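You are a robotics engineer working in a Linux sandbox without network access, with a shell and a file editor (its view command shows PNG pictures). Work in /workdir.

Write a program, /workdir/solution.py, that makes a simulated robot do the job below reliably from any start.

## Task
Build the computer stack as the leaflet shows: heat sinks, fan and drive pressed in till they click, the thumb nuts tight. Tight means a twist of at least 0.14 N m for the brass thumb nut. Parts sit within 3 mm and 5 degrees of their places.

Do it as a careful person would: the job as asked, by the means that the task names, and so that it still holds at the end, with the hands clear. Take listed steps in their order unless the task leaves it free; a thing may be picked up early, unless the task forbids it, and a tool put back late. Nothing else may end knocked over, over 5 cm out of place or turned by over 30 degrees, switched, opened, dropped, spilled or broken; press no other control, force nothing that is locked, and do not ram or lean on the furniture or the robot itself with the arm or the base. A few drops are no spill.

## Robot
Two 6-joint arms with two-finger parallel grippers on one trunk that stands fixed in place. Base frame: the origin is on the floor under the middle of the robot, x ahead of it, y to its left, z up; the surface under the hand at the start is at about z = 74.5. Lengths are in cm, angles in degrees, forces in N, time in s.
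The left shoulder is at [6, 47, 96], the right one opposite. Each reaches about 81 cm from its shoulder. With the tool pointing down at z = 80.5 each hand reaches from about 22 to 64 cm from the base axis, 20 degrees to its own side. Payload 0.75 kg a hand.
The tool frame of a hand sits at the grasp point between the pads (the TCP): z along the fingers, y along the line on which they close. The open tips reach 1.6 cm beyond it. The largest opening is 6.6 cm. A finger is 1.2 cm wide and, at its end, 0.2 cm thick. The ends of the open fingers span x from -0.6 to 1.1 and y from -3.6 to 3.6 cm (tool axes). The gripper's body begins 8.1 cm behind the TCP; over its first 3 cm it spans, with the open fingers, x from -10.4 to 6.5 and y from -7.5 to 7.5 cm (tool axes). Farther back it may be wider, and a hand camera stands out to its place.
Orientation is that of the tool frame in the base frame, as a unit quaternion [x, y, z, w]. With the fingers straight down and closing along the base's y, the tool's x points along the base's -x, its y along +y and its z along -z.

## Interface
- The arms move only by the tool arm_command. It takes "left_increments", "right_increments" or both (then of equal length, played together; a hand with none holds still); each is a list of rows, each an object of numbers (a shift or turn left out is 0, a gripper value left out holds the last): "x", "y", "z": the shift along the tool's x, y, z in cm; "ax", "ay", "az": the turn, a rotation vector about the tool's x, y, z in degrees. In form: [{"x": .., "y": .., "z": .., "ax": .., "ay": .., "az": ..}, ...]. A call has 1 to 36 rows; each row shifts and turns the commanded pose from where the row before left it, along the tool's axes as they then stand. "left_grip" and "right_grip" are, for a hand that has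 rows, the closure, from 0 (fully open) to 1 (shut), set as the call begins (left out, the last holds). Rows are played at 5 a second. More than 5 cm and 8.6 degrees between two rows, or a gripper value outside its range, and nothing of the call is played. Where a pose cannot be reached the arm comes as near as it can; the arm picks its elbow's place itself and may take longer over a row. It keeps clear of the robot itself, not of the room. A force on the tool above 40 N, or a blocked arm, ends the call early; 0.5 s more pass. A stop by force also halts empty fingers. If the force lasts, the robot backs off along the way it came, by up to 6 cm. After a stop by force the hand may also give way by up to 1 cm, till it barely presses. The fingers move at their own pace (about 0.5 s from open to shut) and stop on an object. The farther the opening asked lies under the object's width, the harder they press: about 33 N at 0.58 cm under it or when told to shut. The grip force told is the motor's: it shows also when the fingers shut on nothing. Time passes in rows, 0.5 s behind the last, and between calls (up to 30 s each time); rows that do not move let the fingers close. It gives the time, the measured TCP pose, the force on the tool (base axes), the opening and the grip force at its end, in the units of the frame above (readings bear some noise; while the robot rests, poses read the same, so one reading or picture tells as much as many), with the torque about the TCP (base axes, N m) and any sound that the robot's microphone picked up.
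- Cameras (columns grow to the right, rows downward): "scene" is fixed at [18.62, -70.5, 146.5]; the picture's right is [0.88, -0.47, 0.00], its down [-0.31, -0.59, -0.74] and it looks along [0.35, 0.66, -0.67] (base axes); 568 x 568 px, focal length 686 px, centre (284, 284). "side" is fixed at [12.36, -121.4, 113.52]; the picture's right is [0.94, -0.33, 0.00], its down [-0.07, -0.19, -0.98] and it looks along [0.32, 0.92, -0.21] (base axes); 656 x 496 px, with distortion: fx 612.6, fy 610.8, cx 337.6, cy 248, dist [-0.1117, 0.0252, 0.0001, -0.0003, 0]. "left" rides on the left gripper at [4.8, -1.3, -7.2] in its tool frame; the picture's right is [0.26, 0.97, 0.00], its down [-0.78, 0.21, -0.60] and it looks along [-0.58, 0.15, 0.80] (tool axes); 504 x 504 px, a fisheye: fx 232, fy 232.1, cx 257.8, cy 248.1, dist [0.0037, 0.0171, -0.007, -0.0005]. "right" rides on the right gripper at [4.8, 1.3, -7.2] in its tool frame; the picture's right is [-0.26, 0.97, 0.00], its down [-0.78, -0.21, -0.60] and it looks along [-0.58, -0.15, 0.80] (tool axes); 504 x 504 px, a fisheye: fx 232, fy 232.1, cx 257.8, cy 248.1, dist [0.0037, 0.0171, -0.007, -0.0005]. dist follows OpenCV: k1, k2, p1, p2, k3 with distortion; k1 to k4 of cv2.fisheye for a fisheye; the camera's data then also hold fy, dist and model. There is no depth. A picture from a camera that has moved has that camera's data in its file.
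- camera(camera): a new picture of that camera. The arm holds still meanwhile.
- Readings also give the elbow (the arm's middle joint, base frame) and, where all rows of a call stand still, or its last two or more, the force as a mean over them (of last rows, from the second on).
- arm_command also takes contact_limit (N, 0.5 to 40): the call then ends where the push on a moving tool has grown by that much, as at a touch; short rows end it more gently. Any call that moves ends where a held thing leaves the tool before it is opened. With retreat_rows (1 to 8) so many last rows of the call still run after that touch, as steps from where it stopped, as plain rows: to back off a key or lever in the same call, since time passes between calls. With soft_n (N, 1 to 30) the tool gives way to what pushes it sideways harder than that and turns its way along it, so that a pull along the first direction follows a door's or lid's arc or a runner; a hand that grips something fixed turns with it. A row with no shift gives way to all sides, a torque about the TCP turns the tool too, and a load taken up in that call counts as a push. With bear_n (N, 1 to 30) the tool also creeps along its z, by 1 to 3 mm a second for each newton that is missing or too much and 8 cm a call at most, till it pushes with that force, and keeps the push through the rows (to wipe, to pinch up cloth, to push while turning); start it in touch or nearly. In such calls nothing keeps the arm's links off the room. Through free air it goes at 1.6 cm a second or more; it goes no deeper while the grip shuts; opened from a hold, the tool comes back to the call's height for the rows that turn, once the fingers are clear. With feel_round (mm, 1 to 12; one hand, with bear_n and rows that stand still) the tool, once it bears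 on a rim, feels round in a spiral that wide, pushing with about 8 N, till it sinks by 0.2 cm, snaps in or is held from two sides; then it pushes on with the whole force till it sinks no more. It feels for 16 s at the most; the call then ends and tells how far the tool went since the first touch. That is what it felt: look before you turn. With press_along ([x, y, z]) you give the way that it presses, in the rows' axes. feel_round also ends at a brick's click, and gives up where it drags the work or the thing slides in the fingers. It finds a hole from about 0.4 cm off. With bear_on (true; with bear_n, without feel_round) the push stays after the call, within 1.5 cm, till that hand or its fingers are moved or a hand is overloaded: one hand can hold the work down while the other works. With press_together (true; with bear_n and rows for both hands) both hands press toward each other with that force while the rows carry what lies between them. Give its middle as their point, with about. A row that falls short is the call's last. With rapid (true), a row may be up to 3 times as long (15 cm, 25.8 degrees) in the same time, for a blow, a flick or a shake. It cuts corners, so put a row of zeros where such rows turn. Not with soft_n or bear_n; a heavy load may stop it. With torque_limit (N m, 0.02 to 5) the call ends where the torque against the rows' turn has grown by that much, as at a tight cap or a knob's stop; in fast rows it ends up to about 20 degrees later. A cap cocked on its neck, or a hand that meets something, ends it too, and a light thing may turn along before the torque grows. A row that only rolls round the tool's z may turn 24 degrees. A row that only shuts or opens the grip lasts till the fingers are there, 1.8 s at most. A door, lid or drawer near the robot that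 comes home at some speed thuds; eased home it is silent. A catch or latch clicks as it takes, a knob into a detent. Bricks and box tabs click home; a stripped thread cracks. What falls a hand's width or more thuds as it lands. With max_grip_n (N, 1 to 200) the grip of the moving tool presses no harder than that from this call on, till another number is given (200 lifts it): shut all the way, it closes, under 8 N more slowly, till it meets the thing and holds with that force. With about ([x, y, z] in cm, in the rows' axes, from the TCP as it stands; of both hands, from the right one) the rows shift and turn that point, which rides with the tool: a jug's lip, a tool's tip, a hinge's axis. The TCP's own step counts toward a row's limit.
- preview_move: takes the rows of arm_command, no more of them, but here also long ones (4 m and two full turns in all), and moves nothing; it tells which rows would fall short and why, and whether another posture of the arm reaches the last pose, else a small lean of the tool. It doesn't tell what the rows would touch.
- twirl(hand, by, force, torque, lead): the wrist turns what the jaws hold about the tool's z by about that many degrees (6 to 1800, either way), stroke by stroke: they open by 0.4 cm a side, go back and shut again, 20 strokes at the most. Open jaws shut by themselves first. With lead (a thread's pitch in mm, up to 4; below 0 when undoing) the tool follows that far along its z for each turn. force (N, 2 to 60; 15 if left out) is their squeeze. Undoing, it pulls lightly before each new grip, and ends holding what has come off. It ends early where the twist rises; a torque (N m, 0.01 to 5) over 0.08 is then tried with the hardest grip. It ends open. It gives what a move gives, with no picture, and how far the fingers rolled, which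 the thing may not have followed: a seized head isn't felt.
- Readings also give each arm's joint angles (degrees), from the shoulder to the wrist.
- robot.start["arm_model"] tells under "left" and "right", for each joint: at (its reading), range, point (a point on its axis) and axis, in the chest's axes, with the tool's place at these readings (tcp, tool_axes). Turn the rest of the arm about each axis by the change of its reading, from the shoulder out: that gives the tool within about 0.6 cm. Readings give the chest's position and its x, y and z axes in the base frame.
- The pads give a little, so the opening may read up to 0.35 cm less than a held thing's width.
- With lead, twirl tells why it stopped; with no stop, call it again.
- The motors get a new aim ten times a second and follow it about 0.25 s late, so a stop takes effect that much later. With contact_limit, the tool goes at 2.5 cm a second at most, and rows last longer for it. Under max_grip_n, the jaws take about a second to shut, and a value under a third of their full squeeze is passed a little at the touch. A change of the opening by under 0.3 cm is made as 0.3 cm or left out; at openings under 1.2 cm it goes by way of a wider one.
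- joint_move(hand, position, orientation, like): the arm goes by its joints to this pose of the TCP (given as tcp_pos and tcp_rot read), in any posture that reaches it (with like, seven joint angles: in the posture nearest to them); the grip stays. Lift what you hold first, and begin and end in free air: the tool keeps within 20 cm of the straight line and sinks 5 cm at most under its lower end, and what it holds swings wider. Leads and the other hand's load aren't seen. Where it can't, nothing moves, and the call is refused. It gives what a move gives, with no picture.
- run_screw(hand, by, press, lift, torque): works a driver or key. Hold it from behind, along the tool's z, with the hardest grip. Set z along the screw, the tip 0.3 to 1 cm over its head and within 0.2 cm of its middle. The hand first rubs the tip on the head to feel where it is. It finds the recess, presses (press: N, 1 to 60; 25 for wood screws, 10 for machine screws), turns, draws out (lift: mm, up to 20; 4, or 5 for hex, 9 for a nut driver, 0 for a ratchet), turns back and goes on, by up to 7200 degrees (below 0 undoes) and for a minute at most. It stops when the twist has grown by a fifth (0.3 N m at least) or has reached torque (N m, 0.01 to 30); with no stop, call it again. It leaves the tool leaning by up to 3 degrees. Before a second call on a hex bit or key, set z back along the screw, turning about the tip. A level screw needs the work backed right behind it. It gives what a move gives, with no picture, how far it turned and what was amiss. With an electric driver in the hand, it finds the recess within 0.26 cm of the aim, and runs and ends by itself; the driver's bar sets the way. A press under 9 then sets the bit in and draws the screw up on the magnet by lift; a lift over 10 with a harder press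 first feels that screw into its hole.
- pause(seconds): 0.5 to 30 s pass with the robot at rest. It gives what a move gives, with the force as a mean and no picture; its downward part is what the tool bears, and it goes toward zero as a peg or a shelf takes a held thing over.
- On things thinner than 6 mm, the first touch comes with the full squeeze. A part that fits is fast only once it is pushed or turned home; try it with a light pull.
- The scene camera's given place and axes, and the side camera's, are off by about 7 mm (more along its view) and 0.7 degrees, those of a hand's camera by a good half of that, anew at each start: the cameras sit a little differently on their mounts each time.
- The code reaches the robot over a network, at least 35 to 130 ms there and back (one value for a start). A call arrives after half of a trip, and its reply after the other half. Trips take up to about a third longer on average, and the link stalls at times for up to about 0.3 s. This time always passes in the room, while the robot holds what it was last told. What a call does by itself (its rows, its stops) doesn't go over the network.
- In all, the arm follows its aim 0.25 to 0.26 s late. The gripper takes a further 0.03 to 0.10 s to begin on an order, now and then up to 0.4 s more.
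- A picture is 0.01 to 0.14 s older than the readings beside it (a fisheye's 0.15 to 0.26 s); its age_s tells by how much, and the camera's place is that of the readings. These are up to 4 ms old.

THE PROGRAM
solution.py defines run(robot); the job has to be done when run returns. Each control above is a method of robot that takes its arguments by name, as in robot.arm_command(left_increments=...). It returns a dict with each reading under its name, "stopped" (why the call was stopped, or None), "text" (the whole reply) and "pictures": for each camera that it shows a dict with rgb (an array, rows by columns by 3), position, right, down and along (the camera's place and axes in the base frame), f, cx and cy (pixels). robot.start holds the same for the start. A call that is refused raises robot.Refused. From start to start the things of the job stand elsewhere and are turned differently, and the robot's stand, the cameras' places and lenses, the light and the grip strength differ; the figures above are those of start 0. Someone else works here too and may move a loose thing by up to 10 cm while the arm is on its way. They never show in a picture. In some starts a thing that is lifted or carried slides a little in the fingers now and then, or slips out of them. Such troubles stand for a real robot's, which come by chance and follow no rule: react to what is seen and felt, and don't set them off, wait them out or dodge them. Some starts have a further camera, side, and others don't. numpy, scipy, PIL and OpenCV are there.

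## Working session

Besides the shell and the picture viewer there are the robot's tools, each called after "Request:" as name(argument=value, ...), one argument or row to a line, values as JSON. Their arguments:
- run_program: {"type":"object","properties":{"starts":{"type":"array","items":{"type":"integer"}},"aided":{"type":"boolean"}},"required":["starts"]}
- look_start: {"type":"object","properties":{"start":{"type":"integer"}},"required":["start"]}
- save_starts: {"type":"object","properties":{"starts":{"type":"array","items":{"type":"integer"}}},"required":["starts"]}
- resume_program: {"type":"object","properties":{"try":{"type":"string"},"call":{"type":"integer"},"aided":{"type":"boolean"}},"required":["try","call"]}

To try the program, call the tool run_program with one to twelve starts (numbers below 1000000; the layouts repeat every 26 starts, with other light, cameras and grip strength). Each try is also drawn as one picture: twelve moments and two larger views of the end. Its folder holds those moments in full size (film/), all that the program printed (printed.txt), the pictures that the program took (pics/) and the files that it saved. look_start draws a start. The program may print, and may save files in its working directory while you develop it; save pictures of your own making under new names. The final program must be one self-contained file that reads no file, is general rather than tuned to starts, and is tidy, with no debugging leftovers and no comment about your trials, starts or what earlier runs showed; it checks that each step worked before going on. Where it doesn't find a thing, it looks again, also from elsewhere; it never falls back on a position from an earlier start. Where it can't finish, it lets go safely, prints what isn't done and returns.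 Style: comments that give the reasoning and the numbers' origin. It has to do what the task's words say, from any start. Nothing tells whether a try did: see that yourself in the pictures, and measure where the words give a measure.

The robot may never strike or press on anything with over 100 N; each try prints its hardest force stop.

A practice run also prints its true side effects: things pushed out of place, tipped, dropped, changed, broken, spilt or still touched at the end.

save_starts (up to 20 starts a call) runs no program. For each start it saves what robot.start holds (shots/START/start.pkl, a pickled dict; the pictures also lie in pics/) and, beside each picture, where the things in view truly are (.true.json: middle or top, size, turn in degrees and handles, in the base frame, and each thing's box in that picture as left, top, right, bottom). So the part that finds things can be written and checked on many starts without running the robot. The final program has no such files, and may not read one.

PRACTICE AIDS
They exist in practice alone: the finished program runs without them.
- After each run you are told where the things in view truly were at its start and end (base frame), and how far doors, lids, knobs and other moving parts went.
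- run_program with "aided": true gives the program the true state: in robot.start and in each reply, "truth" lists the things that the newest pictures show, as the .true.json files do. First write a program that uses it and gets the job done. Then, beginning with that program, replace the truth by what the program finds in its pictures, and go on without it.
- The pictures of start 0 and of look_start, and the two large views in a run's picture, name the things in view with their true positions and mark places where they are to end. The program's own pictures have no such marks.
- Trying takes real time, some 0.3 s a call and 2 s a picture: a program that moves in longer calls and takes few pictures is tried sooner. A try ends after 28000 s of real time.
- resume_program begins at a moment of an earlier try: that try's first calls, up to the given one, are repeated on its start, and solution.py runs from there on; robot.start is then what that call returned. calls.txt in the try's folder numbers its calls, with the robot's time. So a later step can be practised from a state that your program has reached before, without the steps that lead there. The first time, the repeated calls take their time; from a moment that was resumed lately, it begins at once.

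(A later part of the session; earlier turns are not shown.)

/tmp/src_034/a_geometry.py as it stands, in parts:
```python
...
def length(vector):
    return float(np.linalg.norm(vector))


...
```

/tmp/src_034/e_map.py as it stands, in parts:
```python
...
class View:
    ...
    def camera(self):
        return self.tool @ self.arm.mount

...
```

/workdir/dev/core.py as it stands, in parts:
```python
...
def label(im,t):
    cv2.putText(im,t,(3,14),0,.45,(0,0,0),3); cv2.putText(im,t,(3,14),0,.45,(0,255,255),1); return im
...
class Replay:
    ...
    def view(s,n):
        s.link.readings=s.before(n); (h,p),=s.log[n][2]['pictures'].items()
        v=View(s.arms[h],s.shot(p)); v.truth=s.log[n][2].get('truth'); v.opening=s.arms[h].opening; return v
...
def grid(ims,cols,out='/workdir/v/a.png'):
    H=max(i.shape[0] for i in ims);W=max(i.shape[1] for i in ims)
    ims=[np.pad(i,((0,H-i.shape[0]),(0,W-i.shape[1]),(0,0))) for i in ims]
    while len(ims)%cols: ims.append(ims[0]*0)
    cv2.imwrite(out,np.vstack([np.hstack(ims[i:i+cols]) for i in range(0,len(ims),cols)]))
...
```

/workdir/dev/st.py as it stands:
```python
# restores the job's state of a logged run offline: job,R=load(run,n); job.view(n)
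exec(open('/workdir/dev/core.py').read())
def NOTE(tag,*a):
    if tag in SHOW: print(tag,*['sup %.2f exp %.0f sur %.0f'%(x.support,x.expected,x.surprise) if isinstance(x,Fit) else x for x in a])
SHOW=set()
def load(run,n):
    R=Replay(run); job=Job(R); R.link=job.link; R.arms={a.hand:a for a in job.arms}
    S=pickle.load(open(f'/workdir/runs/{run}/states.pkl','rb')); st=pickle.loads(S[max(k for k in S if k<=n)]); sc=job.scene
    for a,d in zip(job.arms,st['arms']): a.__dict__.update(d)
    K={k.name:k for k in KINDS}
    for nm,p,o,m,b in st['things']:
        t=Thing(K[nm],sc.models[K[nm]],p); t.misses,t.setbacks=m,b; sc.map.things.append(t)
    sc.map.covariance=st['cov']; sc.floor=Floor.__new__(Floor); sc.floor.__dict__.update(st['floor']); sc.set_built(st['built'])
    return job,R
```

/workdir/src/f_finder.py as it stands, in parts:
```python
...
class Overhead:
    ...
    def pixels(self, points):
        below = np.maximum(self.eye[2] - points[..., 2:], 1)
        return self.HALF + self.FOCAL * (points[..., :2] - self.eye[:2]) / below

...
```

View /workdir/v/a.png

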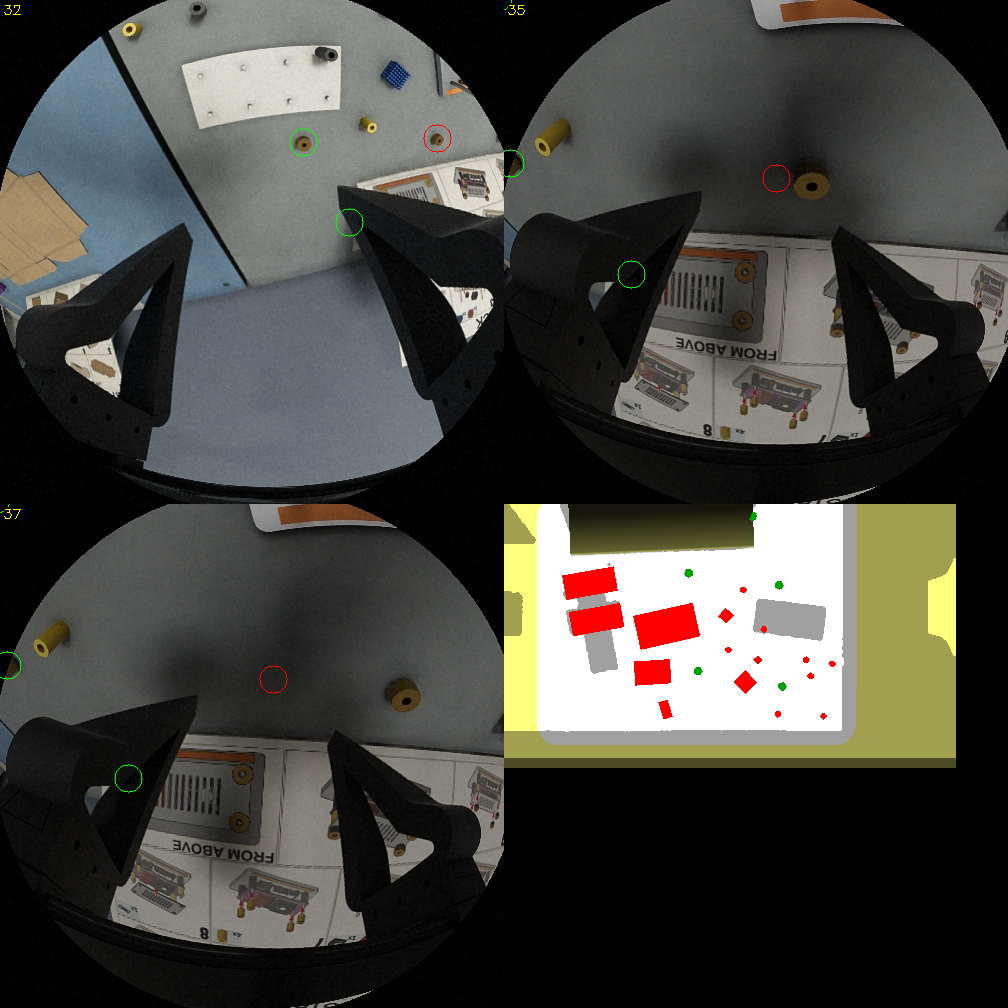

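```bash
cd /workdir && cat src/b_picture.py
```

```text
# ---------------------------------------------------------------------------
# Pictures and the fitting of edge models
# ---------------------------------------------------------------------------

class Picture:
    """One camera picture, with its lens and the pixels that show the room."""

    rays_of_lens = {}

    def __init__(self, shot):
        self.rgb = np.asarray(shot["rgb"], np.float32)
        self.focal = np.array([shot["f"], shot.get("fy", shot["f"])])
        self.centre = np.array([shot["cx"], shot["cy"]])
        self.fisheye = shot.get("model") == "fisheye"
        self.dist = np.asarray(shot.get("dist", np.zeros(5)), float)
        axes = np.array([shot["right"], shot["down"], shot["along"]]).T
        self.told = pose(Rotation.from_matrix(axes).as_matrix(), shot["position"])
        self.smooth = cv2.GaussianBlur(self.rgb, (0, 0), 0.6)
        self.gradients = {}
        self.free = np.zeros(self.rgb.shape[:2], np.uint8)
        self.free[3:-3, 3:-3] = 1
        if self.fisheye:
            # The lens's image circle has a radius of a little over 260 px.
            rows, columns = np.indices(self.free.shape)
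            self.free[np.hypot(columns - self.centre[0], rows - self.centre[1]) > 254] = 0

    def _bend(self, angle):
        square, k = angle * angle, self.dist
        if self.fisheye:
            return 1 + square * (k[0] + square * (k[1] + square * (k[2] + square * k[3])))
        return 1 + square * (k[0] + square * (k[1] + square * k[4]))

    def project(self, points):
        """Pixels of points given in the camera's axes."""
        across = np.hypot(points[..., 0], points[..., 1]) + 1e-9
        angle = np.minimum(np.arctan2(across, points[..., 2]), 1.6 if self.fisheye else 0.9)
        if not self.fisheye:
            angle = np.tan(angle)
        scale = angle * self._bend(angle) / across
        return points[..., :2] * scale[..., None] * self.focal + self.centre

    def rays(self, pixels):
        """Unit rays of pixels in the camera's axes."""
        flat = (np.asarray(pixels, float) - self.centre) / self.focal
        radius = np.hypot(flat[..., 0], flat[..., 1]) + 1e-9
        angle = radius
        for _ in range(8):
            angle = radius / self._bend(angle)
        if not self.fisheye:
            angle = np.arctan(angle)
        return np.concatenate([flat * (np.sin(angle) / radius)[..., None],
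                               np.cos(angle)[..., None]], -1)

    def all_rays(self):
        lens = (*self.focal, *self.centre)
        if lens not in self.rays_of_lens:
            self.rays_of_lens[lens] = self.rays(np.indices(self.free.shape)[::-1].T.swapaxes(0, 1))
        return self.rays_of_lens[lens]

    def is_free(self, pixels):
        height, width = self.free.shape
        return self.free[np.clip(np.rint(pixels[..., 1]), 0, height - 1).astype(int),
                         np.clip(np.rint(pixels[..., 0]), 0, width - 1).astype(int)] > 0

    def cover(self, outline, margin=0):
        """Marks what lies in and near a polygon of pixels as hidden."""
        outline = np.rint(outline).astype(np.int32)
        cv2.fillPoly(self.free, [outline], 0)
        if margin:
            cv2.polylines(self.free, [outline], True, 0, 2 * margin)

    def colours(self, pixels):
        """Interpolated colours at a two-dimensional array of pixels."""
        return cv2.remap(self.smooth, pixels.astype(np.float32), None, cv2.INTER_CUBIC,
                         borderMode=cv2.BORDER_REPLICATE)

    def gradient(self, look):
        """The steps over 2 px of a look's mix of colours, as complex numbers."""
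        if look not in self.gradients:
            mix = np.float32(look if any(look) else 0.7 * BRIGHT)
            blurred = cv2.GaussianBlur(self.rgb @ mix, (0, 0), 1.0)
            right, down = (cv2.Sobel(blurred, -1, *order, scale=0.25) * self.free
                           for order in ((1, 0), (0, 1)))
            self.gradients[look] = (right + 1j * down).astype(np.complex64)
        return self.gradients[look]


# How the colour steps across an edge, going inward: weights of red, green and
# blue. EITHER takes any step.
BRIGHT = np.array([1, 1, 1]) / 3
DARK = -BRIGHT
WARM = np.array([0.55, 0.05, -0.6])
YELLOW = np.array([0.3, 0.3, -0.6])
PURPLE = np.array([0.4, -0.9, 0.5])
RED = np.array([0.6, -0.35, -0.25])
BLUE = np.array([-0.6, 0, 0.6])
EITHER = np.zeros(3)


class Model:
    """A thing's markings, its outlines and its solids, as points along edges.

    A marking's point has a tangent, a direction into the face whose look is
    known, that look, and a weight. Ridges and rods show only where they form
    the outline. The solids hide what lies behind them.
    """

    def __init__(self, step=0.25):
        self.step = step
        self.points = np.zeros((0, 13))
        self.ridges = np.zeros((0, 16))
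        self.rods = np.zeros((0, 9))
        self.solids = np.zeros((0, 7))

    def _add(self, points, tangents, inward, look, weight):
        block = np.zeros((len(points), 13))
        block[:, 0:3], block[:, 3:6], block[:, 6:9] = points, tangents, inward
        block[:, 9:12], block[:, 12] = look, weight
        self.points = np.vstack([self.points, block])

    def line(self, a, b, inward, look, weight=1.0, count=None):
        a, b = np.array(a, float), np.array(b, float)
        count = count or max(2, round(length(b - a) / self.step))
        along = (np.arange(count) + 0.5)[:, None] / count
        self._add(a + along * (b - a), unit(b - a), inward, look, weight)

    def rectangle(self, x, y, z, half_x, half_y, look, corner=0.08, weight=1.0):
        for side in (-1, 1):
            self.line((x - half_x + corner, y + side * half_y, z),
                      (x + half_x - corner, y + side * half_y, z), (0, -side, 0), look, weight)
            self.line((x + side * half_x, y - half_y + corner, z),
                      (x + side * half_x, y + half_y - corner, z), (-side, 0, 0), look, weight)

    def circle(self, x, y, z, radius, look, count=16, weight=1.0):
        angles = np.arange(count) * 2 * np.pi / count
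        outward = np.c_[np.cos(angles), np.sin(angles), np.zeros(count)]
        self._add(outward * radius + (x, y, z), np.cross(UP, outward), -outward, look, weight)

    def rod(self, x, y, low, high, radius, look, count=8, weight=1.0):
        for z in low + (np.arange(count) + 0.5) / count * (high - low):
            for side in (-1, 1):
                self.rods = np.vstack([self.rods, [x, y, z, radius, side, *look, weight]])

    def _ridge(self, points, normal, other_normal, look):
        block = np.ones((len(points), 16))
        block[:, 0:3], block[:, 3:6] = points, unit(np.cross(normal, other_normal))
        block[:, 6:9], block[:, 9:12], block[:, 12:15] = normal, other_normal, look
        self.ridges = np.vstack([self.ridges, block])

    def box(self, half_x, half_y, height, look, corner=0.0, teeth=(0, 0)):
        """A block on the origin with its outline.

        Its upright edges may be rounded, and the edges of its top along x and y may
        be the tips of so many pins or fins, each 0.2 cm wide.
        """
        half, axes = np.array([half_x, half_y, height / 2]), np.eye(3)
        for along, first, second in ((0, 1, 2), (1, 0, 2), (2, 0, 1))[:2 if corner else 3]:
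            for a, b in product((axes[first], -axes[first]), (axes[second], -axes[second])):
                count = max(2, round(2 * half[along] / self.step))
                run = np.linspace(-1, 1, count) * (half[along] - corner - 0.1)
                if b[2] > 0 and teeth[along]:
                    run = np.linspace(run[0], run[-1], teeth[along]).repeat(2)
                self._ridge(run[:, None] * axes[along] + (a + b + UP) * half, a, b, look)
        self.block(0, 0, 0, height, half_x, half_y)

    def tube(self, radius, bore, height, look, top_look, bore_weight=0.7):
        angles = np.arange(24) * np.pi / 12
        outward = np.c_[np.cos(angles), np.sin(angles), np.zeros(24)]
        for z, normal, end in ((0, -UP, look), (height, UP, top_look)):
            self._ridge(outward * radius + z * UP, outward, normal, end)
            self.circle(0, 0, z, bore, DARK, count=14, weight=bore_weight)
        self.rod(0, 0, 0.1, height - 0.1, radius, look, count=round(height / self.step))
        self.drum(0, 0, 0, height, radius)

    def block(self, x, y, low, high, half_x, half_y):
        self.solids = np.vstack([self.solids, [x, y, low, high, half_x, half_y, 0]])

    def drum(self, x, y, low, high, radius):
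        self.solids = np.vstack([self.solids, [x, y, low, high, radius, radius, 1]])

    def include(self, other, x=0.0, y=0.0, z=0.0, weight=1.0):
        """Adds another model at an offset; with weight 0 it only hides."""
        self.solids = np.vstack([self.solids, other.solids + [x, y, z, z, 0, 0, 0]])
        if weight:
            for name in ("points", "ridges", "rods"):
                more = getattr(other, name).copy()
                more[:, :3] += x, y, z
                more[:, -1] *= weight
                setattr(self, name, np.vstack([getattr(self, name), more]))

    def corners(self):
        """For each solid, points whose convex hull it is."""
        square = np.array([(-1, -1), (1, -1), (1, 1), (-1, 1)])
        ring = np.c_[np.cos(np.arange(12) * np.pi / 6), np.sin(np.arange(12) * np.pi / 6)]
        for x, y, low, high, half_x, half_y, is_round in self.solids:
            rim = (ring if is_round else square) * (half_x, half_y) + (x, y)
            yield np.vstack([np.c_[rim, np.full(len(rim), z)] for z in (low, high)])

    def hides(self, points, eye, swell=-0.02):
        """Which points the solids (grown by swell) hide from the eye."""
        if not len(self.solids):
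            return np.zeros(len(points), bool)
        x, y, low, high, half_x, half_y, is_round = self.solids.T
        start = points[:, None] - np.c_[x, y, (low + high) / 2]
        way = (eye - points + 1e-9)[:, None]
        half = np.c_[half_x, half_y, (high - low) / 2] + swell
        first, second = (-half - start) / way, (half - start) / way
        enter = np.minimum(first, second).max(-1)
        leave = np.maximum(first, second).min(-1)
        square = (way[..., :2] ** 2).sum(-1)
        nearest = -(start[..., :2] * way[..., :2]).sum(-1) / square
        room = half[:, 0] ** 2 - (start[..., :2] ** 2).sum(-1) + nearest ** 2 * square
        chord = np.where(room > 0, np.sqrt(np.abs(room) / square), -1)
        enter = np.where(is_round, np.maximum(enter, nearest - chord), enter)
        leave = np.where(is_round, np.minimum(leave, nearest + chord), leave)
        return ((leave > enter) & (leave > 0) & (enter < 1)).any(1)

    def all_edges(self, eye):
        rods = self.rods
        toward = np.c_[eye[:2] - rods[:, :2], np.zeros(len(rods))]
        sine = np.minimum(rods[:, 3:4] / (np.linalg.norm(toward, axis=1)[:, None] + 1e-9), 1)
        outward = unit(toward) * sine + (np.cross(UP, unit(toward)) * rods[:, 4:5]
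                                         * np.sqrt(1 - sine ** 2))
        outline = np.c_[rods[:, :3] + outward * rods[:, 3:4], np.tile(UP, (len(rods), 1)),
                        -outward, rods[:, 5:9]]
        ridges, view = self.ridges, eye - self.ridges[:, :3]
        turning = (view * ridges[:, 6:9]).sum(1) * (view * ridges[:, 9:12]).sum(1) < 0
        return np.vstack([self.points, outline,
                          np.c_[ridges[:, :6], -ridges[:, 6:9] - ridges[:, 9:12],
                                ridges[:, 12:15], ridges[:, 15] * turning]])


class Sighting:
    """The edges of a model that a picture should show at a given pose."""

    def __init__(self, picture, model, in_camera, covers=()):
        edges = model.all_edges(inverse(in_camera)[:3, 3])
        points = apply(in_camera, edges[:, :3])
        pixels = picture.project(points)
        along = picture.project(points + 0.01 * edges[:, 3:6] @ in_camera[:3, :3].T) - pixels
        inward = picture.project(points + 0.01 * edges[:, 6:9] @ in_camera[:3, :3].T) - pixels
        normals = unit(along)[:, ::-1] * (-1, 1)
        normals *= np.where((normals * inward).sum(1) < 0, -1, 1)[:, None]
        shown = ~model.hides(edges[:, :3], inverse(in_camera)[:3, 3])
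        # An edge that points at the camera (within 12 degrees) has no usable direction.
        shown &= np.abs((unit(points) * (edges[:, 3:6] @ in_camera[:3, :3].T)).sum(1)) < 0.978
        self.whole = edges[shown, 12].sum()
        shown &= picture.is_free(pixels) & (edges[:, 12] > 0)
        for other, other_in_camera in covers:
            to_other = inverse(other_in_camera)
            shown &= ~other.hides(apply(to_other, points), to_other[:3, 3], swell=0.1)
        self.picture, self.shown = picture, shown
        self.points, self.pixels, self.normals = points[shown], pixels[shown], normals[shown]
        self.looks, self.weights = edges[shown, 9:12], edges[shown, 12]

    def slopes(self, pivot):
        """How the pixels move with a twist along and about the pivot's axes."""
        arm = self.points - pivot[:3, 3]
        moves = [np.broadcast_to(axis, arm.shape) for axis in pivot[:3, :3].T]
        moves += [np.cross(axis, arm) for axis in pivot[:3, :3].T]
        return np.stack([(self.picture.project(self.points + 1e-4 * move) - self.pixels) / 1e-4
                         for move in moves], -1)

    def match(self, reach):
        """The offset in px to the best edge along each normal, and its step."""
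        offsets = np.arange(-reach - 1.5, reach + 1.51, 0.5)
        line = self.pixels[:, None] + offsets[:, None] * self.normals[:, None]
        beside = self.normals[:, None, ::-1] * (-1, 1)
        profile = sum(self.picture.colours(line + k * beside) for k in (-1, 0, 1)) / 3
        changes, either = profile[:, 4:] - profile[:, :-4], ~self.looks.any(1)
        steps = (changes @ self.looks[..., None])[..., 0]
        steps[either] = 0.4 * np.linalg.norm(changes[either], axis=-1)
        offsets, inner = offsets[3:-3], steps[:, 1:-1]
        peaks = (inner >= steps[:, :-2]) & (inner > steps[:, 2:]) & (inner > 0)
        # A near edge is preferred to a stronger one farther off.
        merit = peaks * np.sqrt(np.abs(inner)) * np.exp(-0.5 * (offsets / reach) ** 2)
        best, each = merit.argmax(1), np.arange(len(merit))
        before, top, after = (steps[each, best + k] for k in range(3))
        fine = 0.25 * (after - before) / np.maximum(2 * top - before - after, 1e-6)
        return offsets[best] + np.clip(fine, -0.5, 0.5), top * (merit[each, best] > 0)

    def scores(self, moves):
        """How well the edges agree with the picture after each of many pixel moves.

        A point scores up to 1 where the colour steps across the edge as it
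        should and not along it, so clutter scores little.
        """
        height, width = self.picture.free.shape
        pixels = (self.pixels[:, None] + moves + 0.5).astype(np.int32)
        index = pixels[..., 1].clip(0, height - 1) * width + pixels[..., 0].clip(0, width - 1)
        total = 0
        for look in set(map(tuple, self.looks)):
            chosen = (self.looks == look).all(1)
            normals = (self.normals[chosen] @ (1, -1j)).astype(np.complex64)
            steps = self.picture.gradient(look).take(index[chosen]) * normals[:, None]
            across = np.abs(steps.real) if not any(look) else steps.real
            total += self.weights[chosen] @ (np.maximum(across, 0.3 * across) / (
                np.sqrt(across ** 2 + 4 * steps.imag ** 2) + 8))
        return total


class Fit:
    """A model's pose in a picture, found from a guess and its uncertainty.

    The doubt is the covariance of a twist in the model's own axes.
    """

    def __init__(self, picture, model, guess, doubt, covers=()):
        self.picture, self.model, self.covers = picture, model, covers
        self.guess, self.doubt, self.prior = squared_up(guess), doubt, np.linalg.inv(doubt)
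        self.twist, self.covariance = np.zeros(6), doubt
        self.support = self.found = self.expected = 0.0

    @property
    def pose(self):
        return self.guess @ from_twist(self.twist)

    def sighting(self):
        sighting = Sighting(self.picture, self.model, self.pose, self.covers)
        return sighting, sighting.slopes(self.guess @ shift(*self.twist[:3]))

    def candidates(self, count):
        """The best scores and twists on a grid, some 2 px fine, over the three widest doubts."""
        sighting, slopes = self.sighting()
        if len(slopes) < 6:
            return [(0.0, self.twist)]
        root = np.linalg.cholesky(self.doubt)
        pixel_moves = (slopes @ root).reshape(-1, 6)
        rates, ways = np.linalg.eigh(pixel_moves.T @ pixel_moves / len(slopes))
        halves = np.minimum(np.rint(2.5 * np.sqrt(rates[3:]) / 2.0), (4, 14, 14)).astype(int)
        grid = np.stack(np.meshgrid(*[np.arange(-half, half + 1) * 2.5 / max(half, 1)
                                      for half in halves], indexing="ij"), -1)
        twists = grid.reshape(-1, 3) @ (root @ ways[:, 3:]).T
        scores = np.concatenate([
            sighting.scores((slopes @ part.T).transpose(0, 2, 1))
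            for part in np.array_split(twists, 1 + len(twists) // 1000)]).reshape(grid.shape[:3])
        tops = np.flatnonzero(scores == ndimage.maximum_filter(scores, 3, mode="nearest"))
        return [(scores.flat[top], twists[top])
                for top in tops[np.argsort(-scores.flat[tops])][:count]]

    def refine(self, reaches=(3, 2, 2, 1.5)):
        for reach in reaches:
            sighting, slopes = self.sighting()
            if len(slopes) < 6:
                self.support = self.found = self.expected = 0.0
                return self
            offsets, steps = sighting.match(reach)
            slopes = np.einsum("nk,nkj->nj", sighting.normals, slopes)
            # Steps of under some 6 grey levels drown in the grain. Neighbouring points
            # share their errors, so each counts as if it were good to 0.7 px only.
            trust = sighting.weights * steps ** 2 / (steps ** 2 + 60)
            change = np.zeros(6)
            for width in (reach, reach / 2, max(reach / 4, 0.5)):
                misses = offsets - slopes @ change
                weights = trust / (1 + (misses / width) ** 2) ** 2 / 0.7 ** 2
                information = (slopes.T * weights) @ slopes + self.prior
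                change = np.linalg.solve(
                    information, (slopes.T * weights) @ offsets - self.prior @ self.twist)
            self.twist = self.twist + change
        self.covariance = np.linalg.inv(information)
        self.expected = sighting.weights.sum()
        self.found = trust @ np.exp(-0.5 * ((offsets - slopes @ change) / 0.6) ** 2)
        self.support = self.found / self.expected
        return self

    @property
    def surprise(self):
        """The squared distance from the guess, in standard deviations."""
        return self.twist @ self.prior @ self.twist

    @property
    def merit(self):
        return self.found - 0.25 * self.expected - 0.5 * self.surprise

    def search(self, count=3):
        """Refines the best grid candidates and keeps the one that fits best."""
        results = []
        for _, twist in self.candidates(count):
            self.twist = twist
            self.refine((4, 3, 2))
            results.append((self.merit, self.twist))
        self.twist = max(results, key=lambda result: result[0])[1]
        return self.refine((2, 1.5))
```

```bash
cd /workdir && cat > dev/tum.py <<'E'
# tum.py size cols run,name,from,to[,max] ... : crops of close views of a part (by truth)
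exec(open('/workdir/dev/st.py').read())
size,cols=int(sys.argv[1]),int(sys.argv[2]); ims=[]
for a in sys.argv[3:]:
    run,name,n0,n1,*m=a.split(','); job,R=load(run,int(n0)); k=0
    for n,h in R.cams:
        if h=='scene' or not int(n0)<=n<=int(n1): continue
        v=R.view(n); T=[t for t in v.truth or [] if name in t['name']]
        if not T: continue
        c=np.array(T[0]['centre']); d=length(c-v.camera[:3,3]); p=v.pixels(c[None])[0]
        if d>27: continue
        half=232/d*max(T[0]['size'])*1.05; s=size/2/half
        im=cv2.warpAffine(np.ascontiguousarray(255*(v.picture.rgb[...,::-1]/255)**.75).astype(np.uint8),np.array([[s,0,-(p[0]-half)*s],[0,s,-(p[1]-half)*s]]),(size,size),flags=cv2.INTER_CUBIC)
        ims.append(label(im,f"{run[-2:]}:{n} d{d:.0f} t{T[0]['tilt']}")); k+=1
        if k>=int(m[0] if m else 6): break
    while len(ims)%cols: ims.append(ims[0]*0)
grid(ims,cols)
E
python dev/tum.py 190 7 036_start90,fan,350,364,7 036_start90,fan,369,420,7 "036_start94,small heat,160,178,7" "036_start94,small heat,184,230,7" "036_start96,small heat,332,420,7" "036_start95,large heat,88,140,7"
```

```text
(no output)
```

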